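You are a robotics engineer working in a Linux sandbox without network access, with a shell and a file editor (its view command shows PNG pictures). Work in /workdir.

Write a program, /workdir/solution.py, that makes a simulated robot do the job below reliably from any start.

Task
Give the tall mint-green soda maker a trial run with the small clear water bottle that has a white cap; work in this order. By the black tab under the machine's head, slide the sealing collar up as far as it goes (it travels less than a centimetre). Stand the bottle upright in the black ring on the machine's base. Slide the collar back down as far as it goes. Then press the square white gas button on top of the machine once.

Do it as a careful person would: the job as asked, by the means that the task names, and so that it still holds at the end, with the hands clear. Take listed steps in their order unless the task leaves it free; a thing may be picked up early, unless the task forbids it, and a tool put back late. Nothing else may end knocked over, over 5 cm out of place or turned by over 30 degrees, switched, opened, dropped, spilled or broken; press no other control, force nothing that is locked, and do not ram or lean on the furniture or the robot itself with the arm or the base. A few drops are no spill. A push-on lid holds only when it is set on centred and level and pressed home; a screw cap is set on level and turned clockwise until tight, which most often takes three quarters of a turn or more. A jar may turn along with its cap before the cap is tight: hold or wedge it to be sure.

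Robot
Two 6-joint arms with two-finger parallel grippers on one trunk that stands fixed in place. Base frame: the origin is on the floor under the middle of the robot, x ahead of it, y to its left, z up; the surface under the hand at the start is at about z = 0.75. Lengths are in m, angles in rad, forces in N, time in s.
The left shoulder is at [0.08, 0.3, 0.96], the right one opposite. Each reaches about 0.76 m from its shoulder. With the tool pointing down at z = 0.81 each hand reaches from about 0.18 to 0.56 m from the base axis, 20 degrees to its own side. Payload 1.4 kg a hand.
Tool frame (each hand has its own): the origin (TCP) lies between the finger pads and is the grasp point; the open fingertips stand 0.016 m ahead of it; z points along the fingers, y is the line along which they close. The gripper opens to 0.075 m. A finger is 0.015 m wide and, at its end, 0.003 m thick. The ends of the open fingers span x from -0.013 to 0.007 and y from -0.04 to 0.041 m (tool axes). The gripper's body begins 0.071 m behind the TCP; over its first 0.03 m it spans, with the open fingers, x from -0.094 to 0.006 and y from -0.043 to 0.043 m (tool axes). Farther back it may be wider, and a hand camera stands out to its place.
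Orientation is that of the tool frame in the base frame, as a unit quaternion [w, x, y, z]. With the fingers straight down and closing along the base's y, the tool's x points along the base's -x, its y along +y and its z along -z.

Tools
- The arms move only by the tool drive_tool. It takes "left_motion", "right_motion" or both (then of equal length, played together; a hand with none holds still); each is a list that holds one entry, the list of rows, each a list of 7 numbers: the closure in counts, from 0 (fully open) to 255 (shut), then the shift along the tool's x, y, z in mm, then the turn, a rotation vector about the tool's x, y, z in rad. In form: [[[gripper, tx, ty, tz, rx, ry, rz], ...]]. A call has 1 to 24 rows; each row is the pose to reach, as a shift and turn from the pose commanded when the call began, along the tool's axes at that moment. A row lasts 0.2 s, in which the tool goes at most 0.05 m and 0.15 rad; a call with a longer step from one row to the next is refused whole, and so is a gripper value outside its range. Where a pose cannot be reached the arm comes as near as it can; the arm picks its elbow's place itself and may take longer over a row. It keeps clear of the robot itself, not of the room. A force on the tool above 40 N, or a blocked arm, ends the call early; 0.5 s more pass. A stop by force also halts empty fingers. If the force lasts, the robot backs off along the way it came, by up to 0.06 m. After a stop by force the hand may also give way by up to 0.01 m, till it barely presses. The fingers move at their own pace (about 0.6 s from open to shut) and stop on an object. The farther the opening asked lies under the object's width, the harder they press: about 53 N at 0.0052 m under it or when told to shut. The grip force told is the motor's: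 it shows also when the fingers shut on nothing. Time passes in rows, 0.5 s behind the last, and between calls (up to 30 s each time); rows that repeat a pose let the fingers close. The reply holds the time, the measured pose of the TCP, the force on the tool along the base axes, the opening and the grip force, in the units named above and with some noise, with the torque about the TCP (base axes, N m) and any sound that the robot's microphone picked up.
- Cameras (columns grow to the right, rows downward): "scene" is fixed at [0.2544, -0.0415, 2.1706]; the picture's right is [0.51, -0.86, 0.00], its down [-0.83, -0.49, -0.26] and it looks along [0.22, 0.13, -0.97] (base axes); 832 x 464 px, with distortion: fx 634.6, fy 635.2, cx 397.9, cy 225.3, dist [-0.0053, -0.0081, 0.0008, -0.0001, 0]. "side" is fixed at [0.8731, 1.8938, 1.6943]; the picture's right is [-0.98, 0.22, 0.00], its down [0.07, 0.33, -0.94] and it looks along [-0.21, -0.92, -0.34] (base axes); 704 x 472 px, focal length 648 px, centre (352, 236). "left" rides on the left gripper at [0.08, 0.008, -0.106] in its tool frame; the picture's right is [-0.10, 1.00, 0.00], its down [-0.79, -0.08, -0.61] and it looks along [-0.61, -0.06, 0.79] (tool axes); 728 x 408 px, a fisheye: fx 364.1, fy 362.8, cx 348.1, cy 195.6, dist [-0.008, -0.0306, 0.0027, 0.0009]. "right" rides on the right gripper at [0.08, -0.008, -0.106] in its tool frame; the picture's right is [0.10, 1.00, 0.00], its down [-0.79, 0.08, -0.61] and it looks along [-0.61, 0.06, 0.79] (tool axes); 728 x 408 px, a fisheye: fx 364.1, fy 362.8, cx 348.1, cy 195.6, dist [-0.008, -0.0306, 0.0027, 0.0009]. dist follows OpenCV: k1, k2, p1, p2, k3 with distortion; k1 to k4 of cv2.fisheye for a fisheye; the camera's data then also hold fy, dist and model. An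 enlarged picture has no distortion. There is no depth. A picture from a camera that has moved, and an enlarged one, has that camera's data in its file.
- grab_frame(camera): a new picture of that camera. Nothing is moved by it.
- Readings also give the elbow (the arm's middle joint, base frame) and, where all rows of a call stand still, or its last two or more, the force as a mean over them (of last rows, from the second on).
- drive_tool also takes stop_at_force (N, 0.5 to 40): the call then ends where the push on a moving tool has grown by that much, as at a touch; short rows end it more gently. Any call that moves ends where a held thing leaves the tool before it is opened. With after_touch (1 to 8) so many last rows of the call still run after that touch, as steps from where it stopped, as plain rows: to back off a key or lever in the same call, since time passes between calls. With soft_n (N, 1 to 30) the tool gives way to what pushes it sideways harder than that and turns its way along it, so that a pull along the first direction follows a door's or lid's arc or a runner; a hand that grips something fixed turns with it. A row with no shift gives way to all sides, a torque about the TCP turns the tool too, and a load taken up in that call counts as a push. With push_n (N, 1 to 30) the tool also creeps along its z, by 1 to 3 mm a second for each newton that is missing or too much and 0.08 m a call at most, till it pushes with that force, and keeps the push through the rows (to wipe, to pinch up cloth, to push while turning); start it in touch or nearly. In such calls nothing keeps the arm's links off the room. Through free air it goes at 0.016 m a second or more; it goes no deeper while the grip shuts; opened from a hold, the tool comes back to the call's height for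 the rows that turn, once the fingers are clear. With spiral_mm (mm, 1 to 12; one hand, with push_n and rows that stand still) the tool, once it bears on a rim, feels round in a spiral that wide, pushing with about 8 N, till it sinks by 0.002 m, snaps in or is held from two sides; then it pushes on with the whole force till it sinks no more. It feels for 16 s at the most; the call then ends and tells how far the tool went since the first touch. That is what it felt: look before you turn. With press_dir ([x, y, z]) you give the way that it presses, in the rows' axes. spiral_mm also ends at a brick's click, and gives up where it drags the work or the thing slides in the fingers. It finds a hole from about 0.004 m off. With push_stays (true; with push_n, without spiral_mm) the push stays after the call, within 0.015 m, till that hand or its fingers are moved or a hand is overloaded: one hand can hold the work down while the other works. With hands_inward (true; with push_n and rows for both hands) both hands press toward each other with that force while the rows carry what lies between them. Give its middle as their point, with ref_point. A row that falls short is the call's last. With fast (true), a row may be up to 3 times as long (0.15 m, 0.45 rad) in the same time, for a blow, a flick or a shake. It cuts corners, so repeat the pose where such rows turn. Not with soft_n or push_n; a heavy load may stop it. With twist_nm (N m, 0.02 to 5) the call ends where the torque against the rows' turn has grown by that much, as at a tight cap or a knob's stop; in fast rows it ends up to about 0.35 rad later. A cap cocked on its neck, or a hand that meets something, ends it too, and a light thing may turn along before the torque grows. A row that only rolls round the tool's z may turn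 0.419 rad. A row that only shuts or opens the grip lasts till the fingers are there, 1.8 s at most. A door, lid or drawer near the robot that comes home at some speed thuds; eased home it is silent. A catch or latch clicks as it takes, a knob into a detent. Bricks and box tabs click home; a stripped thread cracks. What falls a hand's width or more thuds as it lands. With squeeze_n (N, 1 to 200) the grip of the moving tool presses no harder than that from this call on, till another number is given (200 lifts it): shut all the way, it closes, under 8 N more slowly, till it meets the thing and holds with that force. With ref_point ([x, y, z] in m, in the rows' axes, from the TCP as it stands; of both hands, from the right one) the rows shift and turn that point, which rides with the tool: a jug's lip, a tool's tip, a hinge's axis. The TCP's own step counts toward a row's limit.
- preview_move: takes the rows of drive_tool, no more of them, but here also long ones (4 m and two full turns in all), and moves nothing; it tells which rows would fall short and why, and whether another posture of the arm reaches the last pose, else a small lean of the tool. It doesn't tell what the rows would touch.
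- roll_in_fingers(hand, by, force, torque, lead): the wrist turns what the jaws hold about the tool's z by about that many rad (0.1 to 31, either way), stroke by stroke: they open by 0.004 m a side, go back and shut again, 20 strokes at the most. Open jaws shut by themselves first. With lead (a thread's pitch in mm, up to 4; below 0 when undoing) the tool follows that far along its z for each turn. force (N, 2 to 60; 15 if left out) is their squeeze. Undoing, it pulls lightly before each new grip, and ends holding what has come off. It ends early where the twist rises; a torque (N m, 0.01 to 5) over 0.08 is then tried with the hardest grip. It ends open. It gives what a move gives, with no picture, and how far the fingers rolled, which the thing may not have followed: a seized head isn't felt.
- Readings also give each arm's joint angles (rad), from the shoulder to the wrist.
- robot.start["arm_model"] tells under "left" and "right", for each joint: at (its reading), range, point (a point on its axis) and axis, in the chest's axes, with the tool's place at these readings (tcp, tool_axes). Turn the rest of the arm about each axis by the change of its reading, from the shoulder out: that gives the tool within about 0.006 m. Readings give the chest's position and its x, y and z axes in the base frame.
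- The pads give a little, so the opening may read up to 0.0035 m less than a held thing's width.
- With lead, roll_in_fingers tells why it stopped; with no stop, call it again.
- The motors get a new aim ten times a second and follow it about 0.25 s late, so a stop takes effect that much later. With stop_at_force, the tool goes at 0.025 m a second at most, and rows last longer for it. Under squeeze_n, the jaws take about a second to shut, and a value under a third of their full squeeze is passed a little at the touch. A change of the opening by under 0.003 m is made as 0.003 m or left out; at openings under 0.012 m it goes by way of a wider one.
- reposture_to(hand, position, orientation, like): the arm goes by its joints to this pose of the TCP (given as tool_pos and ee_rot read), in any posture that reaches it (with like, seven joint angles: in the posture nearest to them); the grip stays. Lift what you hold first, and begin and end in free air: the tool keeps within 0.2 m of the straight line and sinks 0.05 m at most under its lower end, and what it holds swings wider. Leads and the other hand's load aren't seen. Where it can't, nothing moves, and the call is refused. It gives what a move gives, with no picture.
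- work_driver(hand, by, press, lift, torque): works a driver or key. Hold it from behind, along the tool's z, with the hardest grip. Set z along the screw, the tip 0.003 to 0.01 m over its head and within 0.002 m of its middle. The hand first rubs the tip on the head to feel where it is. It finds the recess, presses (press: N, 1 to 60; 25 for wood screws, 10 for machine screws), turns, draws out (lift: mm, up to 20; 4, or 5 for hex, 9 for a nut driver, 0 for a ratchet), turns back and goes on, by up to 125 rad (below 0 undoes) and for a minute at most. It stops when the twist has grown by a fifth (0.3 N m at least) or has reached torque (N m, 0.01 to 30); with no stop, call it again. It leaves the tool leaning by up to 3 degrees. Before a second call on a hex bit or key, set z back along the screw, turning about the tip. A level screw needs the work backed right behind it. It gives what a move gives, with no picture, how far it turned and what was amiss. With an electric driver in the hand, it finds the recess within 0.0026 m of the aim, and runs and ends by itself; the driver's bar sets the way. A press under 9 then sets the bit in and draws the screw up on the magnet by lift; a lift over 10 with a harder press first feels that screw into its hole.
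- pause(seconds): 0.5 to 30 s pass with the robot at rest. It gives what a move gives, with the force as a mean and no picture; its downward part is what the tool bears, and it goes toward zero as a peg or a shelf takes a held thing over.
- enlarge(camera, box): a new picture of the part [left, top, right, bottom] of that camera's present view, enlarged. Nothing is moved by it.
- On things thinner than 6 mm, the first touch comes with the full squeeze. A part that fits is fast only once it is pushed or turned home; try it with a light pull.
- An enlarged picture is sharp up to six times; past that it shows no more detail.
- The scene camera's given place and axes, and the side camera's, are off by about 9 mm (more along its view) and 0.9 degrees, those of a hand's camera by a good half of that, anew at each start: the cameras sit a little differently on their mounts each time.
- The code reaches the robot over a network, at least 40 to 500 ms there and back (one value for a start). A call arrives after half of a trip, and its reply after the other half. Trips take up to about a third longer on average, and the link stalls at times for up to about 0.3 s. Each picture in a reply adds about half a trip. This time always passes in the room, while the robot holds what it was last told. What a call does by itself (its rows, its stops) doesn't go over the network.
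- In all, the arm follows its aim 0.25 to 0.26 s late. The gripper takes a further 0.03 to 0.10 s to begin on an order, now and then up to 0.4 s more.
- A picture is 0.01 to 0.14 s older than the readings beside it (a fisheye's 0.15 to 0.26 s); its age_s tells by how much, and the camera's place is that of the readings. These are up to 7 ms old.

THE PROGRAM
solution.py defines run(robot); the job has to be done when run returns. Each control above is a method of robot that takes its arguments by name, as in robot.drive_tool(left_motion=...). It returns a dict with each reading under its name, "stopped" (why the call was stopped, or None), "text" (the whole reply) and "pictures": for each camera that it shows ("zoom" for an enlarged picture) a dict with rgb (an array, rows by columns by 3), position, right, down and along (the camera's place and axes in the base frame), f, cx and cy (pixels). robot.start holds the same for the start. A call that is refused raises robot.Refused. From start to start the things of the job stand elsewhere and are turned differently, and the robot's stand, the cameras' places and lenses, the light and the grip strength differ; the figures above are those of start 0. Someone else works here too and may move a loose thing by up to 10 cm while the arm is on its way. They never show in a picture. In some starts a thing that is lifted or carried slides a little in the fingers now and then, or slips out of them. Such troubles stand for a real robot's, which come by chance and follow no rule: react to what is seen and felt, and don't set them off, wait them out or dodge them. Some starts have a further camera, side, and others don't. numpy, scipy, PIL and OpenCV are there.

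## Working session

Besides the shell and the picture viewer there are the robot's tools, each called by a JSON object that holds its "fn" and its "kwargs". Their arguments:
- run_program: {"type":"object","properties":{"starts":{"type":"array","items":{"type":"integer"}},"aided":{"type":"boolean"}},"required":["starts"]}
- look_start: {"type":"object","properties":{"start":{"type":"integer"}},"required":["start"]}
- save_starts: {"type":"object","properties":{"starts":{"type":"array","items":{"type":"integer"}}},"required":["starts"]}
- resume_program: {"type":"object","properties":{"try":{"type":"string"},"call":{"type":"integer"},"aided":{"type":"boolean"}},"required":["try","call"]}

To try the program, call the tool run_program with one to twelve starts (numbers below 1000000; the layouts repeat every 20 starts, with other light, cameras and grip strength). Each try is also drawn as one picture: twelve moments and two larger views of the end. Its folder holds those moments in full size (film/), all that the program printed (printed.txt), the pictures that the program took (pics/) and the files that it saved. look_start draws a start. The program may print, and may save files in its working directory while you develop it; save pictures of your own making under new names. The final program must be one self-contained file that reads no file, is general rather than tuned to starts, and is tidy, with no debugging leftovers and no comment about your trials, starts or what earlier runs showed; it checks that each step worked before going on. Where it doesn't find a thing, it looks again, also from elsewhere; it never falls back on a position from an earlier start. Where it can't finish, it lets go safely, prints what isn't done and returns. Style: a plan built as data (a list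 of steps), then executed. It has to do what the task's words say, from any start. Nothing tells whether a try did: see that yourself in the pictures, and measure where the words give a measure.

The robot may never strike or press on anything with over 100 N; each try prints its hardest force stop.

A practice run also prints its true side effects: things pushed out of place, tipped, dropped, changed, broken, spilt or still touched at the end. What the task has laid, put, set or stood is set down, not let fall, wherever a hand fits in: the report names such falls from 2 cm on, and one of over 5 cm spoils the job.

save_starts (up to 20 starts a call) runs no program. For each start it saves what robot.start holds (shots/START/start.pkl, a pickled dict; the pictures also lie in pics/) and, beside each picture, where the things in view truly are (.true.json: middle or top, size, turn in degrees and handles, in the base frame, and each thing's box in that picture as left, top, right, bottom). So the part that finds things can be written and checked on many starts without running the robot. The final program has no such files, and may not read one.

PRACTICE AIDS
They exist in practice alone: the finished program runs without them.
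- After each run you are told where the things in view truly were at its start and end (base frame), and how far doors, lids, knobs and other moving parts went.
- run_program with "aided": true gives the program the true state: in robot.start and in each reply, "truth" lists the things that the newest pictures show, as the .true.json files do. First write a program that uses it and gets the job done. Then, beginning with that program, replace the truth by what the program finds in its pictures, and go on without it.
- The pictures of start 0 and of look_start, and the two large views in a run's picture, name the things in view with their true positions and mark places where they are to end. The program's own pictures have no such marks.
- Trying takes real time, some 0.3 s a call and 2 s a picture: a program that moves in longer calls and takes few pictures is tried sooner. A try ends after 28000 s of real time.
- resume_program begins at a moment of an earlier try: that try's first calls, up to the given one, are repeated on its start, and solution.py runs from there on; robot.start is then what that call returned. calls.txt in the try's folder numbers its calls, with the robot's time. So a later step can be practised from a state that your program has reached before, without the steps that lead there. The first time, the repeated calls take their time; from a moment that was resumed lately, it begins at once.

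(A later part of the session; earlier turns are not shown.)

{"fn": "run_program", "kwargs": {"starts": [100,101,102,103,104,105,106,107,108,109,110,111]}}

```text
start 100: the program ran to its end; ended at 228 s after 234 calls; force stops 0; side effects: none; picture: runs/020_start100/film.png
truly, at the start (base frame, m): soda maker sealing collar middle [0.586, 0.13, 1.002], slid to 0.0075 (shut 0.0, open 0.008); spring water bottle middle [0.606, -0.01, 0.85], turned -125.0 degrees; soda maker stand top [0.6, 0.13, 0.764], turned -90.0 degrees; soda maker gas button middle [0.61, 0.13, 1.088], slid to -0.0 (shut 0.0, open 0.004); red napkin middle [0.45, -0.35, 0.752], its own corners [[0.526, -0.427, 0.751], [0.527, -0.42, 0.752], [0.521, -0.422, 0.753], [0.52, -0.423, 0.754]], 26% lying open; red napkin middle [0.449, 0.551, 0.75], its own corners [[0.605, 0.393, 0.751], [0.607, 0.694, 0.755], [0.303, 0.703, 0.751], [0.301, 0.401, 0.751]], 100% lying open; soda maker middle [0.65, 0.13, 0.922], turned -90.0 degrees; chewable vitamin tablet middle [0.72, 0.372, 0.757], turned 90.0 degrees; chewable vitamin tablet middle [0.72, 0.4, 0.757], turned 90.0 degrees; little tablet dish middle [0.72, 0.4, 0.756], turned 90.0 degrees; chewable vitamin tablet middle [0.72, 0.428, 0.757], turned 90.0 degrees; sunday pill box lid middle [0.713, 0.536, 0.778], turned to -0.0 degrees (shut 0.0, open 110.0); saturday pill box lid middle [0.713, 0.574, 0.778], turned to -0.0 degrees (shut 0.0, open 110.0)
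truly, at the end (base frame, m): soda maker sealing collar middle [0.586, 0.13, 1.002], slid to 0.0075 (shut 0.0, open 0.008); spring water bottle middle [0.6, 0.134, 0.864], turned -91.0 degrees; soda maker stand top [0.6, 0.13, 0.764], turned -90.0 degrees; soda maker gas button middle [0.61, 0.13, 1.089], slid to -0.0 (shut 0.0, open 0.004); red napkin middle [0.45, -0.35, 0.752], its own corners [[0.526, -0.427, 0.751], [0.527, -0.42, 0.752], [0.521, -0.422, 0.753], [0.52, -0.423, 0.754]], 26% lying open; red napkin middle [0.449, 0.551, 0.75], its own corners [[0.605, 0.393, 0.751], [0.607, 0.694, 0.755], [0.303, 0.703, 0.751], [0.301, 0.401, 0.751]], 100% lying open; soda maker middle [0.65, 0.13, 0.922], turned -90.0 degrees
truly, parts that move: soda maker sealing collar slides from 0 (shut) to 8 (open) mm: 7.5 at the start, -0 to 7.5 on the way, 7.5 at the end; soda maker gas button slides from 0 (shut) to 4 (open) mm: -0 at the start, -0 to 4 on the way, -0 at the end; sunday pill box lid turns from 0 (shut) to 110 (open) degrees: -0 at the start, -0 to -0 on the way, -0 at the end; saturday pill box lid turns from 0 (shut) to 110 (open) degrees: -0 at the start, -0 to -0 on the way, -0 at the end; friday pill box lid turns from 0 (shut) to 110 (open) degrees: -0 at the start, -0 to -0 on the way, -0 at the end; radio volume knob turns from 0 (shut) to 270 (open) degrees: 0 at the start, 0 to 0 on the way, 0 at the end; radio tuning knob turns from 0 (shut) to 270 (open) degrees: 0 at the start, 0 to 0 on the way, 0 at the end; thursday pill box lid turns from 0 (shut) to 110 (open) degrees: -0 at the start, -0 to -0 on the way, -0 at the end
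Done: find the soda maker
Done: slide the collar up
Done: stand the bottle in the ring
Done: slide the collar down
Done: press the gas button

start 101: the program ran to its end; ended at 205 s after 216 calls; force stops 0; side effects: none; picture: runs/020_start101/film.png
truly, at the start (base frame, m): soda maker sealing collar middle [0.586, 0.08, 1.002], slid to 0.0075 (shut 0.0, open 0.008); spring water bottle middle [0.571, -0.095, 0.85], turned 46.0 degrees; soda maker stand top [0.6, 0.08, 0.764], turned -90.0 degrees; soda maker gas button middle [0.61, 0.08, 1.088], slid to -0.0 (shut 0.0, open 0.004); red napkin middle [0.45, -0.4, 0.752], its own corners [[0.526, -0.477, 0.751], [0.527, -0.47, 0.752], [0.521, -0.472, 0.753], [0.52, -0.473, 0.754]], 26% lying open; red napkin middle [0.449, 0.501, 0.75], its own corners [[0.605, 0.343, 0.751], [0.607, 0.644, 0.755], [0.303, 0.653, 0.751], [0.301, 0.351, 0.751]], 100% lying open; chewable vitamin tablet middle [0.72, 0.322, 0.757], turned 90.0 degrees; chewable vitamin tablet middle [0.72, 0.35, 0.757], turned 90.0 degrees; little tablet dish middle [0.72, 0.35, 0.756], turned 90.0 degrees; chewable vitamin tablet middle [0.72, 0.378, 0.757], turned 90.0 degrees; soda maker middle [0.65, 0.08, 0.922], turned -90.0 degrees; sunday pill box lid middle [0.713, 0.486, 0.778], turned to -0.0 degrees (shut 0.0, open 110.0); saturday pill box lid middle [0.713, 0.524, 0.778], turned to -0.0 degrees (shut 0.0, open 110.0); friday pill box lid middle [0.713, 0.562, 0.778], turned to -0.0 degrees (shut 0.0, open 110.0); thursday pill box lid middle [0.713, 0.6, 0.778], turned to -0.0 degrees (shut 0.0, open 110.0)
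truly, at the end (base frame, m): soda maker sealing collar middle [0.586, 0.08, 1.002], slid to 0.0075 (shut 0.0, open 0.008); spring water bottle middle [0.598, 0.085, 0.864], turned 85.0 degrees; soda maker stand top [0.6, 0.08, 0.764], turned -90.0 degrees; soda maker gas button middle [0.61, 0.08, 1.089], slid to -0.0 (shut 0.0, open 0.004); red napkin middle [0.45, -0.4, 0.752], its own corners [[0.526, -0.477, 0.751], [0.527, -0.47, 0.752], [0.521, -0.472, 0.753], [0.52, -0.473, 0.754]], 26% lying open; red napkin middle [0.449, 0.501, 0.75], its own corners [[0.605, 0.343, 0.751], [0.607, 0.644, 0.755], [0.303, 0.653, 0.751], [0.301, 0.351, 0.751]], 100% lying open; soda maker middle [0.65, 0.08, 0.922], turned -90.0 degrees
truly, parts that move: soda maker sealing collar slides from 0 (shut) to 8 (open) mm: 7.5 at the start, -0 to 7.5 on the way, 7.5 at the end; soda maker gas button slides from 0 (shut) to 4 (open) mm: -0 at the start, -0 to 4 on the way, -0 at the end; sunday pill box lid turns from 0 (shut) to 110 (open) degrees: -0 at the start, -0 to -0 on the way, -0 at the end; saturday pill box lid turns from 0 (shut) to 110 (open) degrees: -0 at the start, -0 to -0 on the way, -0 at the end; friday pill box lid turns from 0 (shut) to 110 (open) degrees: -0 at the start, -0 to -0 on the way, -0 at the end; thursday pill box lid turns from 0 (shut) to 110 (open) degrees: -0 at the start, -0 to -0 on the way, -0 at the end; radio volume knob turns from 0 (shut) to 270 (open) degrees: 0 at the start, 0 to 0 on the way, 0 at the end; radio tuning knob turns from 0 (shut) to 270 (open) degrees: 0 at the start, 0 to 0 on the way, 0 at the end
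Done: find the soda maker
Done: slide the collar up
Done: stand the bottle in the ring
Done: slide the collar down
Done: press the gas button

start 102: the program ran to its end; ended at 246 s after 240 calls; force stops 0; side effects: none; picture: runs/020_start102/film.png
truly, at the start (base frame, m): soda maker sealing collar middle [0.636, 0.08, 1.002], slid to 0.0075 (shut 0.0, open 0.008); spring water bottle middle [0.775, -0.11, 0.85], turned 69.0 degrees; soda maker stand top [0.65, 0.08, 0.764], turned -90.0 degrees; soda maker gas button middle [0.66, 0.08, 1.088], slid to -0.0 (shut 0.0, open 0.004); red napkin middle [0.5, -0.4, 0.752], its own corners [[0.576, -0.477, 0.751], [0.577, -0.47, 0.752], [0.571, -0.472, 0.753], [0.57, -0.473, 0.754]], 26% lying open; red napkin middle [0.499, 0.501, 0.75], its own corners [[0.655, 0.343, 0.751], [0.657, 0.644, 0.755], [0.353, 0.653, 0.751], [0.351, 0.351, 0.751]], 100% lying open; chewable vitamin tablet middle [0.77, 0.322, 0.757], turned 90.0 degrees; soda maker middle [0.7, 0.08, 0.922], turned -90.0 degrees; chewable vitamin tablet middle [0.77, 0.35, 0.757], turned 90.0 degrees; little tablet dish middle [0.77, 0.35, 0.756], turned 90.0 degrees; chewable vitamin tablet middle [0.77, 0.378, 0.757], turned 90.0 degrees; sunday pill box lid middle [0.763, 0.486, 0.778], turned to -0.0 degrees (shut 0.0, open 110.0); saturday pill box lid middle [0.763, 0.524, 0.778], turned to -0.0 degrees (shut 0.0, open 110.0)
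truly, at the end (base frame, m): soda maker sealing collar middle [0.636, 0.08, 1.002], slid to 0.0075 (shut 0.0, open 0.008); spring water bottle middle [0.646, 0.082, 0.864], turned 118.0 degrees; soda maker stand top [0.65, 0.08, 0.764], turned -90.0 degrees; soda maker gas button middle [0.66, 0.08, 1.089], slid to -0.0 (shut 0.0, open 0.004); red napkin middle [0.5, -0.4, 0.752], its own corners [[0.576, -0.477, 0.751], [0.577, -0.47, 0.752], [0.571, -0.472, 0.753], [0.57, -0.473, 0.754]], 26% lying open; red napkin middle [0.499, 0.501, 0.75], its own corners [[0.655, 0.343, 0.751], [0.657, 0.644, 0.755], [0.353, 0.653, 0.751], [0.351, 0.351, 0.751]], 100% lying open
truly, parts that move: soda maker sealing collar slides from 0 (shut) to 8 (open) mm: 7.5 at the start, -0 to 7.5 on the way, 7.5 at the end; soda maker gas button slides from 0 (shut) to 4 (open) mm: -0 at the start, -0 to 4 on the way, -0 at the end; sunday pill box lid turns from 0 (shut) to 110 (open) degrees: -0 at the start, -0 to -0 on the way, -0 at the end; saturday pill box lid turns from 0 (shut) to 110 (open) degrees: -0 at the start, -0 to -0 on the way, -0 at the end; friday pill box lid turns from 0 (shut) to 110 (open) degrees: -0 at the start, -0 to -0 on the way, -0 at the end; thursday pill box lid turns from 0 (shut) to 110 (open) degrees: -0 at the start, -0 to -0 on the way, -0 at the end; radio volume knob turns from 0 (shut) to 270 (open) degrees: 0 at the start, 0 to 0 on the way, 0 at the end; radio tuning knob turns from 0 (shut) to 270 (open) degrees: 0 at the start, 0 to 0 on the way, 0 at the end
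Done: find the soda maker
Done: slide the collar up
Done: stand the bottle in the ring
Done: slide the collar down
Done: press the gas button

start 103: the program ran to its end; ended at 304 s after 236 calls; force stops 0; side effects: none; picture: runs/020_start103/film.png
truly, at the start (base frame, m): soda maker sealing collar middle [0.636, 0.13, 1.002], slid to 0.0075 (shut 0.0, open 0.008); spring water bottle middle [0.773, -0.056, 0.85], turned -130.0 degrees; soda maker stand top [0.65, 0.13, 0.764], turned -90.0 degrees; soda maker gas button middle [0.66, 0.13, 1.088], slid to -0.0 (shut 0.0, open 0.004); red napkin middle [0.5, -0.35, 0.752], its own corners [[0.576, -0.427, 0.751], [0.577, -0.42, 0.752], [0.571, -0.422, 0.753], [0.57, -0.423, 0.754]], 26% lying open; red napkin middle [0.499, 0.551, 0.75], its own corners [[0.655, 0.393, 0.751], [0.657, 0.694, 0.755], [0.353, 0.703, 0.751], [0.351, 0.401, 0.751]], 100% lying open; soda maker middle [0.7, 0.13, 0.922], turned -90.0 degrees; chewable vitamin tablet middle [0.77, 0.372, 0.757], turned 90.0 degrees; chewable vitamin tablet middle [0.77, 0.4, 0.757], turned 90.0 degrees; little tablet dish middle [0.77, 0.4, 0.756], turned 90.0 degrees; chewable vitamin tablet middle [0.77, 0.428, 0.757], turned 90.0 degrees
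truly, at the end (base frame, m): soda maker sealing collar middle [0.636, 0.13, 1.002], slid to 0.0075 (shut 0.0, open 0.008); spring water bottle middle [0.648, 0.134, 0.864], turned -96.0 degrees; soda maker stand top [0.65, 0.13, 0.764], turned -90.0 degrees; soda maker gas button middle [0.66, 0.13, 1.089], slid to -0.0 (shut 0.0, open 0.004); red napkin middle [0.5, -0.35, 0.752], its own corners [[0.576, -0.427, 0.751], [0.577, -0.42, 0.752], [0.571, -0.422, 0.753], [0.57, -0.423, 0.754]], 26% lying open; red napkin middle [0.499, 0.551, 0.75], its own corners [[0.655, 0.393, 0.751], [0.657, 0.694, 0.755], [0.353, 0.703, 0.751], [0.351, 0.401, 0.751]], 100% lying open; soda maker middle [0.7, 0.13, 0.922], turned -90.0 degrees
truly, parts that move: soda maker sealing collar slides from 0 (shut) to 8 (open) mm: 7.5 at the start, -0 to 7.5 on the way, 7.5 at the end; soda maker gas button slides from 0 (shut) to 4 (open) mm: -0 at the start, -0 to 4 on the way, -0 at the end; sunday pill box lid turns from 0 (shut) to 110 (open) degrees: -0 at the start, -0 to -0 on the way, -0 at the end; saturday pill box lid turns from 0 (shut) to 110 (open) degrees: -0 at the start, -0 to -0 on the way, -0 at the end; friday pill box lid turns from 0 (shut) to 110 (open) degrees: -0 at the start, -0 to -0 on the way, -0 at the end; radio volume knob turns from 0 (shut) to 270 (open) degrees: 0 at the start, 0 to 0 on the way, 0 at the end; radio tuning knob turns from 0 (shut) to 270 (open) degrees: 0 at the start, 0 to 0 on the way, 0 at the end; thursday pill box lid turns from 0 (shut) to 110 (open) degrees: -0 at the start, -0 to -0 on the way, -0 at the end
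Done: find the soda maker
Done: slide the collar up
Done: stand the bottle in the ring
Done: slide the collar down
Done: press the gas button

start 104: the program ran to its end; ended at 227 s after 245 calls; force stops 0; side effects: none; picture: runs/020_start104/film.png
truly, at the start (base frame, m): soda maker sealing collar middle [0.586, 0.08, 1.002], slid to 0.0075 (shut 0.0, open 0.008); spring water bottle middle [0.522, -0.068, 0.85], turned -133.0 degrees; soda maker stand top [0.6, 0.08, 0.764], turned -90.0 degrees; soda maker gas button middle [0.61, 0.08, 1.088], slid to -0.0 (shut 0.0, open 0.004); red napkin middle [0.45, -0.4, 0.752], its own corners [[0.526, -0.477, 0.751], [0.527, -0.47, 0.752], [0.521, -0.472, 0.753], [0.52, -0.473, 0.754]], 26% lying open; red napkin middle [0.449, 0.501, 0.75], its own corners [[0.605, 0.343, 0.751], [0.607, 0.644, 0.755], [0.303, 0.653, 0.751], [0.301, 0.351, 0.751]], 100% lying open; chewable vitamin tablet middle [0.72, 0.322, 0.757], turned 90.0 degrees; chewable vitamin tablet middle [0.72, 0.35, 0.757], turned 90.0 degrees; little tablet dish middle [0.72, 0.35, 0.756], turned 90.0 degrees; chewable vitamin tablet middle [0.72, 0.378, 0.757], turned 90.0 degrees; soda maker middle [0.65, 0.08, 0.922], turned -90.0 degrees; sunday pill box lid middle [0.713, 0.486, 0.778], turned to -0.0 degrees (shut 0.0, open 110.0); saturday pill box lid middle [0.713, 0.524, 0.778], turned to -0.0 degrees (shut 0.0, open 110.0); friday pill box lid middle [0.713, 0.562, 0.778], turned to -0.0 degrees (shut 0.0, open 110.0); thursday pill box lid middle [0.713, 0.6, 0.778], turned to -0.0 degrees (shut 0.0, open 110.0)
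truly, at the end (base frame, m): soda maker sealing collar middle [0.586, 0.08, 1.002], slid to 0.0075 (shut 0.0, open 0.008); spring water bottle middle [0.599, 0.082, 0.864], turned -100.0 degrees; soda maker stand top [0.6, 0.08, 0.764], turned -90.0 degrees; soda maker gas button middle [0.61, 0.08, 1.089], slid to -0.0 (shut 0.0, open 0.004); red napkin middle [0.45, -0.4, 0.752], its own corners [[0.526, -0.477, 0.751], [0.527, -0.47, 0.752], [0.521, -0.472, 0.753], [0.52, -0.473, 0.754]], 26% lying open; red napkin middle [0.449, 0.501, 0.75], its own corners [[0.605, 0.343, 0.751], [0.607, 0.644, 0.755], [0.303, 0.653, 0.751], [0.301, 0.351, 0.751]], 100% lying open; soda maker middle [0.65, 0.08, 0.922], turned -90.0 degrees
truly, parts that move: soda maker sealing collar slides from 0 (shut) to 8 (open) mm: 7.5 at the start, -0 to 7.5 on the way, 7.5 at the end; soda maker gas button slides from 0 (shut) to 4 (open) mm: -0 at the start, -0 to 4 on the way, -0 at the end; sunday pill box lid turns from 0 (shut) to 110 (open) degrees: -0 at the start, -0 to -0 on the way, -0 at the end; saturday pill box lid turns from 0 (shut) to 110 (open) degrees: -0 at the start, -0 to -0 on the way, -0 at the end; friday pill box lid turns from 0 (shut) to 110 (open) degrees: -0 at the start, -0 to -0 on the way, -0 at the end; thursday pill box lid turns from 0 (shut) to 110 (open) degrees: -0 at the start, -0 to -0 on the way, -0 at the end; radio volume knob turns from 0 (shut) to 270 (open) degrees: 0 at the start, 0 to 0 on the way, 0 at the end; radio tuning knob turns from 0 (shut) to 270 (open) degrees: 0 at the start, 0 to 0 on the way, 0 at the end
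Done: find the soda maker
Done: slide the collar up
Done: stand the bottle in the ring
Done: slide the collar down
Done: press the gas button

start 105: the program ran to its end; ended at 306 s after 316 calls; force stops 0; side effects: none; picture: runs/020_start105/film.png
truly, at the start (base frame, m): soda maker sealing collar middle [0.536, 0.13, 1.002], slid to 0.0075 (shut 0.0, open 0.008); spring water bottle middle [0.477, -0.158, 0.85], turned -59.0 degrees; soda maker stand top [0.55, 0.13, 0.764], turned -90.0 degrees; soda maker gas button middle [0.56, 0.13, 1.088], slid to -0.0 (shut 0.0, open 0.004); red napkin middle [0.4, -0.35, 0.752], its own corners [[0.476, -0.427, 0.751], [0.477, -0.42, 0.752], [0.471, -0.422, 0.753], [0.47, -0.423, 0.754]], 26% lying open; red napkin middle [0.399, 0.551, 0.75], its own corners [[0.555, 0.393, 0.751], [0.557, 0.694, 0.755], [0.253, 0.703, 0.751], [0.251, 0.401, 0.751]], 100% lying open; soda maker middle [0.6, 0.13, 0.922], turned -90.0 degrees; chewable vitamin tablet middle [0.67, 0.372, 0.757], turned 90.0 degrees; chewable vitamin tablet middle [0.67, 0.4, 0.757], turned 90.0 degrees; little tablet dish middle [0.67, 0.4, 0.756], turned 90.0 degrees; chewable vitamin tablet middle [0.67, 0.428, 0.757], turned 90.0 degrees; sunday pill box lid middle [0.663, 0.536, 0.778], turned to -0.0 degrees (shut 0.0, open 110.0); saturday pill box lid middle [0.663, 0.574, 0.778], turned to -0.0 degrees (shut 0.0, open 110.0); friday pill box lid middle [0.663, 0.612, 0.778], turned to -0.0 degrees (shut 0.0, open 110.0)
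truly, at the end (base frame, m): soda maker sealing collar middle [0.535, 0.131, 1.002], slid to 0.0075 (shut 0.0, open 0.008); spring water bottle middle [0.546, 0.133, 0.864], turned -35.0 degrees; soda maker stand top [0.549, 0.131, 0.764], turned -90.0 degrees; soda maker gas button middle [0.559, 0.131, 1.089], slid to -0.0 (shut 0.0, open 0.004); red napkin middle [0.4, -0.35, 0.752], its own corners [[0.476, -0.427, 0.751], [0.477, -0.42, 0.752], [0.471, -0.422, 0.753], [0.47, -0.423, 0.754]], 26% lying open; soda maker middle [0.599, 0.131, 0.922], turned -90.0 degrees; red napkin middle [0.399, 0.551, 0.75], its own corners [[0.555, 0.393, 0.751], [0.557, 0.694, 0.755], [0.253, 0.703, 0.751], [0.251, 0.401, 0.751]], 100% lying open; chewable vitamin tablet middle [0.67, 0.372, 0.757], turned 90.0 degrees
truly, parts that move: soda maker sealing collar slides from 0 (shut) to 8 (open) mm: 7.5 at the start, -0 to 7.5 on the way, 7.5 at the end; soda maker gas button slides from 0 (shut) to 4 (open) mm: -0 at the start, -0 to 4 on the way, -0 at the end; sunday pill box lid turns from 0 (shut) to 110 (open) degrees: -0 at the start, -0 to -0 on the way, -0 at the end; saturday pill box lid turns from 0 (shut) to 110 (open) degrees: -0 at the start, -0 to -0 on the way, -0 at the end; friday pill box lid turns from 0 (shut) to 110 (open) degrees: -0 at the start, -0 to -0 on the way, -0 at the end; thursday pill box lid turns from 0 (shut) to 110 (open) degrees: -0 at the start, -0 to -0 on the way, -0 at the end; radio volume knob turns from 0 (shut) to 270 (open) degrees: 0 at the start, 0 to 0 on the way, 0 at the end; radio tuning knob turns from 0 (shut) to 270 (open) degrees: 0 at the start, 0 to 0 on the way, 0 at the end
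Done: find the soda maker
Trouble: the right arm was stopped on its way (stopped in row 4 (right hand): the arm was blocked; the commanded pose is now the measured one).
Done: slide the collar up
Trouble: the right arm was stopped on its way (stopped in row 17 (right hand): the held thing left the tool; the commanded pose is now the measured one).
Done: stand the bottle in the ring
Done: slide the collar down
Done: press the gas button

start 106: the program ran to its end; ended at 201 s after 219 calls; force stops 0; side effects: none; picture: runs/020_start106/film.png
truly, at the start (base frame, m): soda maker sealing collar middle [0.636, 0.08, 1.002], slid to 0.0075 (shut 0.0, open 0.008); spring water bottle middle [0.52, -0.092, 0.85], turned 128.0 degrees; soda maker stand top [0.65, 0.08, 0.764], turned -90.0 degrees; soda maker gas button middle [0.66, 0.08, 1.088], slid to -0.0 (shut 0.0, open 0.004); red napkin middle [0.5, -0.4, 0.752], its own corners [[0.576, -0.477, 0.751], [0.577, -0.47, 0.752], [0.571, -0.472, 0.753], [0.57, -0.473, 0.754]], 26% lying open; red napkin middle [0.499, 0.501, 0.75], its own corners [[0.655, 0.343, 0.751], [0.657, 0.644, 0.755], [0.353, 0.653, 0.751], [0.351, 0.351, 0.751]], 100% lying open; chewable vitamin tablet middle [0.77, 0.322, 0.757], turned 90.0 degrees; chewable vitamin tablet middle [0.77, 0.35, 0.757], turned 90.0 degrees; soda maker middle [0.7, 0.08, 0.922], turned -90.0 degrees; little tablet dish middle [0.77, 0.35, 0.756], turned 90.0 degrees; chewable vitamin tablet middle [0.77, 0.378, 0.757], turned 90.0 degrees; sunday pill box lid middle [0.763, 0.486, 0.778], turned to -0.0 degrees (shut 0.0, open 110.0); saturday pill box lid middle [0.763, 0.524, 0.778], turned to -0.0 degrees (shut 0.0,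 open 110.0)
truly, at the end (base frame, m): soda maker sealing collar middle [0.636, 0.08, 1.002], slid to 0.0075 (shut 0.0, open 0.008); spring water bottle middle [0.649, 0.082, 0.864], turned 163.0 degrees; soda maker stand top [0.65, 0.08, 0.764], turned -90.0 degrees; soda maker gas button middle [0.66, 0.08, 1.089], slid to -0.0 (shut 0.0, open 0.004); red napkin middle [0.5, -0.4, 0.752], its own corners [[0.576, -0.477, 0.751], [0.577, -0.47, 0.752], [0.571, -0.472, 0.753], [0.57, -0.473, 0.754]], 26% lying open; red napkin middle [0.499, 0.501, 0.75], its own corners [[0.655, 0.343, 0.751], [0.657, 0.644, 0.755], [0.353, 0.653, 0.751], [0.351, 0.351, 0.751]], 100% lying open
truly, parts that move: soda maker sealing collar slides from 0 (shut) to 8 (open) mm: 7.5 at the start, -0 to 7.5 on the way, 7.5 at the end; soda maker gas button slides from 0 (shut) to 4 (open) mm: -0 at the start, -0 to 4 on the way, -0 at the end; sunday pill box lid turns from 0 (shut) to 110 (open) degrees: -0 at the start, -0 to -0 on the way, -0 at the end; saturday pill box lid turns from 0 (shut) to 110 (open) degrees: -0 at the start, -0 to -0 on the way, -0 at the end; friday pill box lid turns from 0 (shut) to 110 (open) degrees: -0 at the start, -0 to -0 on the way, -0 at the end; radio volume knob turns from 0 (shut) to 270 (open) degrees: 0 at the start, 0 to 0 on the way, 0 at the end; radio tuning knob turns from 0 (shut) to 270 (open) degrees: 0 at the start, 0 to 0 on the way, 0 at the end; thursday pill box lid turns from 0 (shut) to 110 (open) degrees: -0 at the start, -0 to -0 on the way, -0 at the end
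Done: find the soda maker
Done: slide the collar up
Done: stand the bottle in the ring
Done: slide the collar down
Done: press the gas button

start 107: the program ran to its end; ended at 267 s after 257 calls; force stops 0; side effects: none; picture: runs/020_start107/film.png
truly, at the start (base frame, m): soda maker sealing collar middle [0.586, 0.08, 1.002], slid to 0.0075 (shut 0.0, open 0.008); spring water bottle middle [0.603, -0.239, 0.85], turned 20.0 degrees; soda maker stand top [0.6, 0.08, 0.764], turned -90.0 degrees; soda maker gas button middle [0.61, 0.08, 1.088], slid to -0.0 (shut 0.0, open 0.004); red napkin middle [0.45, -0.4, 0.752], its own corners [[0.526, -0.477, 0.751], [0.527, -0.47, 0.752], [0.521, -0.472, 0.753], [0.52, -0.473, 0.754]], 26% lying open; red napkin middle [0.449, 0.501, 0.75], its own corners [[0.605, 0.343, 0.751], [0.607, 0.644, 0.755], [0.303, 0.653, 0.751], [0.301, 0.351, 0.751]], 100% lying open; chewable vitamin tablet middle [0.72, 0.322, 0.757], turned 90.0 degrees; chewable vitamin tablet middle [0.72, 0.35, 0.757], turned 90.0 degrees; little tablet dish middle [0.72, 0.35, 0.756], turned 90.0 degrees; chewable vitamin tablet middle [0.72, 0.378, 0.757], turned 90.0 degrees; soda maker middle [0.65, 0.08, 0.922], turned -90.0 degrees; sunday pill box lid middle [0.713, 0.486, 0.778], turned to -0.0 degrees (shut 0.0, open 110.0); saturday pill box lid middle [0.713, 0.524, 0.778], turned to -0.0 degrees (shut 0.0, open 110.0); friday pill box lid middle [0.713, 0.562, 0.778], turned to -0.0 degrees (shut 0.0, open 110.0); thursday pill box lid middle [0.713, 0.6, 0.778], turned to -0.0 degrees (shut 0.0, open 110.0)
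truly, at the end (base frame, m): soda maker sealing collar middle [0.584, 0.08, 1.002], slid to 0.0075 (shut 0.0, open 0.008); spring water bottle middle [0.595, 0.084, 0.864], turned 73.0 degrees; soda maker stand top [0.598, 0.08, 0.764], turned -90.0 degrees; soda maker gas button middle [0.608, 0.08, 1.089], slid to -0.0 (shut 0.0, open 0.004); red napkin middle [0.45, -0.4, 0.752], its own corners [[0.526, -0.477, 0.751], [0.527, -0.47, 0.752], [0.521, -0.472, 0.753], [0.52, -0.473, 0.754]], 26% lying open; red napkin middle [0.449, 0.501, 0.75], its own corners [[0.605, 0.343, 0.751], [0.607, 0.644, 0.755], [0.303, 0.653, 0.751], [0.301, 0.351, 0.751]], 100% lying open; soda maker middle [0.648, 0.08, 0.922], turned -90.0 degrees
truly, parts that move: soda maker sealing collar slides from 0 (shut) to 8 (open) mm: 7.5 at the start, -0 to 7.5 on the way, 7.5 at the end; soda maker gas button slides from 0 (shut) to 4 (open) mm: -0 at the start, -0 to 4 on the way, -0 at the end; sunday pill box lid turns from 0 (shut) to 110 (open) degrees: -0 at the start, -0 to -0 on the way, -0 at the end; saturday pill box lid turns from 0 (shut) to 110 (open) degrees: -0 at the start, -0 to -0 on the way, -0 at the end; friday pill box lid turns from 0 (shut) to 110 (open) degrees: -0 at the start, -0 to -0 on the way, -0 at the end; thursday pill box lid turns from 0 (shut) to 110 (open) degrees: -0 at the start, -0 to -0 on the way, -0 at the end; radio volume knob turns from 0 (shut) to 270 (open) degrees: 0 at the start, 0 to 0 on the way, 0 at the end; radio tuning knob turns from 0 (shut) to 270 (open) degrees: 0 at the start, 0 to 0 on the way, 0 at the end
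Done: find the soda maker
Trouble: the right arm was stopped on its way (stopped in row 4 (right hand): the arm was blocked; the commanded pose is now the measured one).
Done: slide the collar up
Done: stand the bottle in the ring
Done: slide the collar down
Done: press the gas button

start 108: the program ran to its end; ended at 209 s after 225 calls; force stops 0; side effects: none; picture: runs/020_start108/film.png
truly, at the start (base frame, m): soda maker sealing collar middle [0.636, 0.13, 1.002], slid to 0.0075 (shut 0.0, open 0.008); spring water bottle middle [0.702, -0.115, 0.85], turned 45.0 degrees; soda maker stand top [0.65, 0.13, 0.764], turned -90.0 degrees; soda maker gas button middle [0.66, 0.13, 1.088], slid to -0.0 (shut 0.0, open 0.004); red napkin middle [0.5, -0.35, 0.752], its own corners [[0.576, -0.427, 0.751], [0.577, -0.42, 0.752], [0.571, -0.422, 0.753], [0.57, -0.423, 0.754]], 26% lying open; red napkin middle [0.499, 0.551, 0.75], its own corners [[0.655, 0.393, 0.751], [0.657, 0.694, 0.755], [0.353, 0.703, 0.751], [0.351, 0.401, 0.751]], 100% lying open; soda maker middle [0.7, 0.13, 0.922], turned -90.0 degrees; chewable vitamin tablet middle [0.77, 0.372, 0.757], turned 90.0 degrees; chewable vitamin tablet middle [0.77, 0.4, 0.757], turned 90.0 degrees; little tablet dish middle [0.77, 0.4, 0.756], turned 90.0 degrees; chewable vitamin tablet middle [0.77, 0.428, 0.757], turned 90.0 degrees; sunday pill box lid middle [0.763, 0.536, 0.778], turned to -0.0 degrees (shut 0.0, open 110.0)
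truly, at the end (base frame, m): soda maker sealing collar middle [0.636, 0.13, 1.002], slid to 0.0075 (shut 0.0, open 0.008); spring water bottle middle [0.648, 0.134, 0.864], turned 73.0 degrees; soda maker stand top [0.65, 0.13, 0.764], turned -90.0 degrees; soda maker gas button middle [0.66, 0.13, 1.089], slid to -0.0 (shut 0.0, open 0.004); red napkin middle [0.5, -0.35, 0.752], its own corners [[0.576, -0.427, 0.751], [0.577, -0.42, 0.752], [0.571, -0.422, 0.753], [0.57, -0.423, 0.754]], 26% lying open; red napkin middle [0.499, 0.551, 0.75], its own corners [[0.655, 0.393, 0.751], [0.657, 0.694, 0.755], [0.353, 0.703, 0.751], [0.351, 0.401, 0.751]], 100% lying open
truly, parts that move: soda maker sealing collar slides from 0 (shut) to 8 (open) mm: 7.5 at the start, -0 to 7.5 on the way, 7.5 at the end; soda maker gas button slides from 0 (shut) to 4 (open) mm: -0 at the start, -0 to 4 on the way, -0 at the end; sunday pill box lid turns from 0 (shut) to 110 (open) degrees: -0 at the start, -0 to -0 on the way, -0 at the end; saturday pill box lid turns from 0 (shut) to 110 (open) degrees: -0 at the start, -0 to -0 on the way, -0 at the end; friday pill box lid turns from 0 (shut) to 110 (open) degrees: -0 at the start, -0 to -0 on the way, -0 at the end; radio volume knob turns from 0 (shut) to 270 (open) degrees: 0 at the start, 0 to 0 on the way, 0 at the end; radio tuning knob turns from 0 (shut) to 270 (open) degrees: 0 at the start, 0 to 0 on the way, 0 at the end; thursday pill box lid turns from 0 (shut) to 110 (open) degrees: -0 at the start, -0 to -0 on the way, -0 at the end
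Done: find the soda maker
Done: slide the collar up
Done: stand the bottle in the ring
Done: slide the collar down
Done: press the gas button

start 109: the program ran to its end; ended at 244 s after 245 calls; force stops 0; side effects: none; picture: runs/020_start109/film.png
truly, at the start (base frame, m): soda maker sealing collar middle [0.536, 0.13, 1.002], slid to 0.0075 (shut 0.0, open 0.008); spring water bottle middle [0.515, -0.041, 0.85], turned -8.0 degrees; soda maker stand top [0.55, 0.13, 0.764], turned -90.0 degrees; soda maker gas button middle [0.56, 0.13, 1.088], slid to -0.0 (shut 0.0, open 0.004); red napkin middle [0.4, -0.35, 0.752], its own corners [[0.476, -0.427, 0.751], [0.477, -0.42, 0.752], [0.471, -0.422, 0.753], [0.47, -0.423, 0.754]], 26% lying open; red napkin middle [0.399, 0.551, 0.75], its own corners [[0.555, 0.393, 0.751], [0.557, 0.694, 0.755], [0.253, 0.703, 0.751], [0.251, 0.401, 0.751]], 100% lying open; soda maker middle [0.6, 0.13, 0.922], turned -90.0 degrees; chewable vitamin tablet middle [0.67, 0.372, 0.757], turned 90.0 degrees; chewable vitamin tablet middle [0.67, 0.4, 0.757], turned 90.0 degrees; little tablet dish middle [0.67, 0.4, 0.756], turned 90.0 degrees; chewable vitamin tablet middle [0.67, 0.428, 0.757], turned 90.0 degrees; sunday pill box lid middle [0.663, 0.536, 0.778], turned to -0.0 degrees (shut 0.0, open 110.0); saturday pill box lid middle [0.663, 0.574, 0.778], turned to -0.0 degrees (shut 0.0, open 110.0); friday pill box lid middle [0.663, 0.612, 0.778], turned to -0.0 degrees (shut 0.0, open 110.0)
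truly, at the end (base frame, m): soda maker sealing collar middle [0.536, 0.13, 1.002], slid to 0.0075 (shut 0.0, open 0.008); spring water bottle middle [0.549, 0.135, 0.864], turned 23.0 degrees; soda maker stand top [0.55, 0.13, 0.764], turned -90.0 degrees; soda maker gas button middle [0.56, 0.13, 1.089], slid to -0.0 (shut 0.0, open 0.004); red napkin middle [0.4, -0.35, 0.752], its own corners [[0.476, -0.427, 0.751], [0.477, -0.42, 0.752], [0.471, -0.422, 0.753], [0.47, -0.423, 0.754]], 26% lying open; soda maker middle [0.6, 0.13, 0.922], turned -90.0 degrees; red napkin middle [0.399, 0.551, 0.75], its own corners [[0.555, 0.393, 0.751], [0.557, 0.694, 0.755], [0.253, 0.703, 0.751], [0.251, 0.401, 0.751]], 100% lying open; chewable vitamin tablet middle [0.67, 0.372, 0.757], turned 90.0 degrees
truly, parts that move: soda maker sealing collar slides from 0 (shut) to 8 (open) mm: 7.5 at the start, -0 to 7.5 on the way, 7.5 at the end; soda maker gas button slides from 0 (shut) to 4 (open) mm: -0 at the start, -0 to 4 on the way, -0 at the end; sunday pill box lid turns from 0 (shut) to 110 (open) degrees: -0 at the start, -0 to -0 on the way, -0 at the end; saturday pill box lid turns from 0 (shut) to 110 (open) degrees: -0 at the start, -0 to -0 on the way, -0 at the end; friday pill box lid turns from 0 (shut) to 110 (open) degrees: -0 at the start, -0 to -0 on the way, -0 at the end; radio volume knob turns from 0 (shut) to 270 (open) degrees: 0 at the start, 0 to 0 on the way, 0 at the end; radio tuning knob turns from 0 (shut) to 270 (open) degrees: 0 at the start, 0 to 0 on the way, 0 at the end; thursday pill box lid turns from 0 (shut) to 110 (open) degrees: -0 at the start, -0 to -0 on the way, -0 at the end
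Done: find the soda maker
Done: slide the collar up
Done: stand the bottle in the ring
Done: slide the collar down
Done: press the gas button

start 110: the program ran to its end; ended at 221 s after 237 calls; force stops 0; side effects: none; picture: runs/020_start110/film.png
truly, at the start (base frame, m): soda maker sealing collar middle [0.586, 0.13, 1.002], slid to 0.0075 (shut 0.0, open 0.008); spring water bottle middle [0.744, -0.037, 0.85], turned 90.0 degrees; soda maker stand top [0.6, 0.13, 0.764], turned -90.0 degrees; soda maker gas button middle [0.61, 0.13, 1.088], slid to -0.0 (shut 0.0, open 0.004); red napkin middle [0.45, -0.35, 0.752], its own corners [[0.526, -0.427, 0.751], [0.527, -0.42, 0.752], [0.521, -0.422, 0.753], [0.52, -0.423, 0.754]], 26% lying open; red napkin middle [0.449, 0.551, 0.75], its own corners [[0.605, 0.393, 0.751], [0.607, 0.694, 0.755], [0.303, 0.703, 0.751], [0.301, 0.401, 0.751]], 100% lying open; soda maker middle [0.65, 0.13, 0.922], turned -90.0 degrees; chewable vitamin tablet middle [0.72, 0.372, 0.757], turned 90.0 degrees; chewable vitamin tablet middle [0.72, 0.4, 0.757], turned 90.0 degrees; little tablet dish middle [0.72, 0.4, 0.756], turned 90.0 degrees; chewable vitamin tablet middle [0.72, 0.428, 0.757], turned 90.0 degrees; sunday pill box lid middle [0.713, 0.536, 0.778], turned to -0.0 degrees (shut 0.0, open 110.0); saturday pill box lid middle [0.713, 0.574, 0.778], turned to -0.0 degrees (shut 0.0, open 110.0)
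truly, at the end (base frame, m): soda maker sealing collar middle [0.586, 0.13, 1.002], slid to 0.0075 (shut 0.0, open 0.008); spring water bottle middle [0.599, 0.133, 0.864], turned 127.0 degrees; soda maker stand top [0.6, 0.13, 0.764], turned -90.0 degrees; soda maker gas button middle [0.61, 0.13, 1.089], slid to -0.0 (shut 0.0, open 0.004); red napkin middle [0.45, -0.35, 0.752], its own corners [[0.526, -0.427, 0.751], [0.527, -0.42, 0.752], [0.521, -0.422, 0.753], [0.52, -0.423, 0.754]], 26% lying open; soda maker middle [0.65, 0.13, 0.922], turned -90.0 degrees; red napkin middle [0.449, 0.551, 0.75], its own corners [[0.605, 0.393, 0.751], [0.607, 0.694, 0.755], [0.303, 0.703, 0.751], [0.301, 0.401, 0.751]], 100% lying open
truly, parts that move: soda maker sealing collar slides from 0 (shut) to 8 (open) mm: 7.5 at the start, -0 to 7.5 on the way, 7.5 at the end; soda maker gas button slides from 0 (shut) to 4 (open) mm: -0 at the start, -0 to 4 on the way, -0 at the end; sunday pill box lid turns from 0 (shut) to 110 (open) degrees: -0 at the start, -0 to -0 on the way, -0 at the end; saturday pill box lid turns from 0 (shut) to 110 (open) degrees: -0 at the start, -0 to -0 on the way, -0 at the end; friday pill box lid turns from 0 (shut) to 110 (open) degrees: -0 at the start, -0 to -0 on the way, -0 at the end; radio volume knob turns from 0 (shut) to 270 (open) degrees: 0 at the start, 0 to 0 on the way, 0 at the end; radio tuning knob turns from 0 (shut) to 270 (open) degrees: 0 at the start, 0 to 0 on the way, 0 at the end; thursday pill box lid turns from 0 (shut) to 110 (open) degrees: -0 at the start, -0 to -0 on the way, -0 at the end
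Done: find the soda maker
Done: slide the collar up
Done: stand the bottle in the ring
Done: slide the collar down
Done: press the gas button

start 111: the program ran to its end; ended at 246 s after 224 calls; force stops 0; side effects: none; picture: runs/020_start111/film.png
truly, at the start (base frame, m): soda maker sealing collar middle [0.586, 0.08, 1.002], slid to 0.0075 (shut 0.0, open 0.008); spring water bottle middle [0.622, -0.224, 0.85], turned -141.0 degrees; soda maker stand top [0.6, 0.08, 0.764], turned -90.0 degrees; soda maker gas button middle [0.61, 0.08, 1.088], slid to -0.0 (shut 0.0, open 0.004); red napkin middle [0.45, -0.4, 0.752], its own corners [[0.526, -0.477, 0.751], [0.527, -0.47, 0.752], [0.521, -0.472, 0.753], [0.52, -0.473, 0.754]], 26% lying open; red napkin middle [0.449, 0.501, 0.75], its own corners [[0.605, 0.343, 0.751], [0.607, 0.644, 0.755], [0.303, 0.653, 0.751], [0.301, 0.351, 0.751]], 100% lying open; chewable vitamin tablet middle [0.72, 0.322, 0.757], turned 90.0 degrees; chewable vitamin tablet middle [0.72, 0.35, 0.757], turned 90.0 degrees; little tablet dish middle [0.72, 0.35, 0.756], turned 90.0 degrees; chewable vitamin tablet middle [0.72, 0.378, 0.757], turned 90.0 degrees; soda maker middle [0.65, 0.08, 0.922], turned -90.0 degrees; sunday pill box lid middle [0.713, 0.486, 0.778], turned to -0.0 degrees (shut 0.0, open 110.0); saturday pill box lid middle [0.713, 0.524, 0.778], turned to -0.0 degrees (shut 0.0, open 110.0); friday pill box lid middle [0.713, 0.562, 0.778], turned to -0.0 degrees (shut 0.0, open 110.0); thursday pill box lid middle [0.713, 0.6, 0.778], turned to -0.0 degrees (shut 0.0, open 110.0)
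truly, at the end (base frame, m): soda maker sealing collar middle [0.586, 0.08, 1.002], slid to 0.0075 (shut 0.0, open 0.008); spring water bottle middle [0.6, 0.082, 0.864], turned -88.0 degrees; soda maker stand top [0.6, 0.08, 0.764], turned -90.0 degrees; soda maker gas button middle [0.61, 0.08, 1.089], slid to -0.0 (shut 0.0, open 0.004); red napkin middle [0.45, -0.4, 0.752], its own corners [[0.526, -0.477, 0.751], [0.527, -0.47, 0.752], [0.521, -0.472, 0.753], [0.52, -0.473, 0.754]], 26% lying open; red napkin middle [0.449, 0.501, 0.75], its own corners [[0.605, 0.343, 0.751], [0.607, 0.644, 0.755], [0.303, 0.653, 0.751], [0.301, 0.351, 0.751]], 100% lying open; soda maker middle [0.65, 0.08, 0.922], turned -90.0 degrees
truly, parts that move: soda maker sealing collar slides from 0 (shut) to 8 (open) mm: 7.5 at the start, -0 to 7.5 on the way, 7.5 at the end; soda maker gas button slides from 0 (shut) to 4 (open) mm: -0 at the start, -0 to 4 on the way, -0 at the end; sunday pill box lid turns from 0 (shut) to 110 (open) degrees: -0 at the start, -0 to -0 on the way, -0 at the end; saturday pill box lid turns from 0 (shut) to 110 (open) degrees: -0 at the start, -0 to -0 on the way, -0 at the end; friday pill box lid turns from 0 (shut) to 110 (open) degrees: -0 at the start, -0 to -0 on the way, -0 at the end; thursday pill box lid turns from 0 (shut) to 110 (open) degrees: -0 at the start, -0 to -0 on the way, -0 at the end; radio volume knob turns from 0 (shut) to 270 (open) degrees: 0 at the start, 0 to 0 on the way, 0 at the end; radio tuning knob turns from 0 (shut) to 270 (open) degrees: 0 at the start, 0 to 0 on the way, 0 at the end
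Done: find the soda maker
Done: slide the collar up
Done: stand the bottle in the ring
Done: slide the collar down
Done: press the gas button
```

```bash
cd /workdir/runs && ls 020_start107 020_start107/pics | head -60; head -c 5000 020_start107/calls.txt
```

```text
020_start107:
calls.txt
film
film.png
pics
printed.txt
solution.py

020_start107/pics:
000_left.json
000_left.png
000_right.json
000_right.png
000_scene.json
000_scene.png
000_side.json
000_side.png
001_scene.json
001_scene.png
009_left.json
009_left.png
015_left.json
015_left.png
026_right.json
026_right.png
034_right.json
034_right.png
112_right.json
112_right.png
132_right.json
132_right.png
136_right.json
136_right.png
137_scene.json
137_scene.png
140_left.json
140_left.png
145_scene.json
145_scene.png
148_scene.json
148_scene.png
149_right.json
149_right.png
152_scene.json
152_scene.png
153_right.json
153_right.png
174_left.json
174_left.png
177_left.json
177_left.png
185_left.json
185_left.png
195_left.json
195_left.png
207_left.json
207_left.png
213_right.json
213_right.png
217_right.json
1 0.3 s grab_frame
2 2.1 s preview_move
3 4.4 s drive_tool
4 4.6 s preview_move
5 6.9 s drive_tool
6 7.2 s preview_move
7 10.5 s drive_tool
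8 10.7 s grab_frame
9 11.7 s preview_move
10 13.6 s drive_tool
11 13.8 s preview_move
12 18.1 s drive_tool
13 18.3 s grab_frame
14 18.8 s preview_move
15 21.1 s drive_tool
16 21.4 s preview_move
17 22.9 s drive_tool
18 23.1 s preview_move
19 25.0 s drive_tool
20 25.2 s preview_move
21 28.8 s drive_tool
22 29.0 s grab_frame
23 30.1 s preview_move
24 30.4 s preview_move
25 30.6 s preview_move
26 30.8 s preview_move
27 31.0 s preview_move
28 32.5 s drive_tool
29 32.8 s grab_frame
30 33.3 s preview_move
31 34.8 s drive_tool
32 35.0 s preview_move
33 36.3 s drive_tool
34 36.6 s preview_move
35 38.3 s drive_tool
36 38.5 s preview_move
37 41.2 s drive_tool
38 41.4 s preview_move
39 42.9 s drive_tool
40 43.1 s preview_move
41 44.6 s drive_tool
42 44.8 s preview_move
43 46.4 s drive_tool
44 46.6 s preview_move
45 48.1 s drive_tool
46 48.3 s preview_move
47 49.8 s drive_tool
48 50.0 s preview_move
49 51.5 s drive_tool
50 51.7 s preview_move
51 53.2 s drive_tool
52 53.4 s preview_move
53 55.0 s drive_tool
54 55.2 s preview_move
55 56.7 s drive_tool
56 56.9 s preview_move
57 58.4 s drive_tool
58 58.6 s preview_move
59 60.1 s drive_tool
60 60.3 s preview_move
61 61.8 s drive_tool
62 62.0 s preview_move
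63 63.6 s drive_tool
64 63.8 s preview_move
65 65.3 s drive_tool
66 65.5 s preview_move
67 67.0 s drive_tool
68 67.2 s preview_move
69 68.7 s drive_tool
70 68.9 s preview_move
71 70.4 s drive_tool
72 70.7 s preview_move
73 72.2 s drive_tool
74 72.4 s preview_move
75 73.9 s drive_tool
76 74.1 s preview_move
77 75.6 s drive_tool
78 75.8 s preview_move
79 77.3 s drive_tool
80 77.5 s preview_move
81 79.1 s drive_tool
82 79.3 s preview_move
83 80.8 s drive_tool
84 81.0 s preview_move
85 82.5 s drive_tool
86 82.8 s preview_move
87 84.8 s drive_tool
88 85.7 s reposture_to
89 86.6 s reposture_to
90 86.8 s preview_move
91 88.3 s drive_tool
92 88.6 s preview_move
93 90.5 s drive_tool
94 90.7 s preview_move
95 92.2 s drive_tool
96 92.4 s grab_frame
97 93.0 s preview_move
98 95.1 s drive_tool
99 95.3 s preview_move
100 99.0 s drive_tool
101 99.2 s preview_move
102 100.8 s drive_tool
103 101.0 s preview_move
104 103.3 s drive_tool
105 103.5 s preview_move
106 105.2 s drive_tool
107 105.4 s preview_move
108 108.8 s drive_tool
109 109.0 s preview_move
110 110.7 s drive_tool
111 110.9 s preview_move
112 112.6 s drive_tool
113 112.8 s grab_frame
114 113.8 s preview_move
115 115.5 s drive_tool
116 115.8 s grab_frame
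117 116.2 s grab_frame
118 117.1 s preview_move
119 119.6 s drive_tool
120 119.8 s grab_frame
121 120.9 s preview_move
122 121.2 s preview_move
123 123.0 s drive_tool
124 123.2 s grab_frame
125 123.7 s preview_move
126 125.4 s drive_tool
127 125.6 s grab_frame
128 126.0 s grab_frame
129 126.5 s preview_move
130 128.4 s drive_tool
131 128.6 s grab_frame
132 129.1 s grab_frame
133 129.5 s preview_move
134 131.0 s drive_tool
135 131.2 s preview_move
136 132.6 s drive_tool
137 132.8 s preview_move
138 134.5 s drive_tool
139 134.7 s preview_move
140 137.6 s drive_tool
141 137.8 s preview_move
142 139.7 s drive_tool
143 140.2 s preview_move
144 141.7 s drive_tool
145 141.9 s preview_move
146 147.4 s drive_tool
147 147.6 s preview_move
148 149.4 s drive_tool
149 149.6 s preview_move
150 150.8 s drive_tool
151 151.0 s grab_frame
152 151.6 s preview_move
153 153.3 s drive_tool
154 153.5 s grab_frame
155 154.3 s preview_move
156 158.0 s drive_tool
157 158.2 s preview_move
158 159.3 s drive_tool
159 159.6 s preview_move
160 160.8 s drive_tool
161 161.0 s grab_frame
162 161.6 s preview_move
163 162.8 s drive_tool
164 163.0 s preview_move
165 164.1 s drive_tool
166 164.3 s preview_move
167 165.7 s drive_tool
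168 165.9 s preview_move
169 167.8 s drive_tool
170 168.0 s grab_frame
171 168.6 s preview_move
172 169.9 s drive_tool
173 170.1 s preview_move
174 172.1 s drive_tool
175 172.3 s preview_move
176 174.4 s drive_tool
177 174.6 s preview_move
178 176.6 s drive_tool
179 176.8 s preview_move
180 180.3 s drive_tool
181 180.5 s grab_frame
182 181.1 s preview_move
183 183.6 s drive_tool
184 183.9 s preview_move
185 187.4 s drive_tool
186 187.6 s grab_frame
187 188.6 s preview_move
188 188.8 s preview_move
189 190.3 s drive_tool
190 190.5 s grab_frame
191 191.1 s preview_move
192 194.2 s drive_tool
193 194.4 s preview_move
194 195.7 s drive_tool
195 195.9 s preview_move
196 197.6 s drive_tool
197 197.9 s preview_move
198 200.6 s drive_tool
199 200.8 s preview_move
200 202.3 s drive_tool
201 202.5 s preview_move
202 204.0 s drive_tool
203 204.2 s preview_move
204 205.8 s drive_tool
205 206.0 s preview_move
206 207.5 s drive_tool
207 207.7 s preview_move
208 209.2 s drive_tool
209 209.4 s preview_move
210 210.9 s drive_tool
211 211.2 s preview_move
212 212.7 s drive_tool
213 212.9 s preview_move
214 214.4 s drive_tool
215 214.6 s preview_move
216 217.9 s drive_tool
217 218.2 s preview_move
218 219.7 s drive_to
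```

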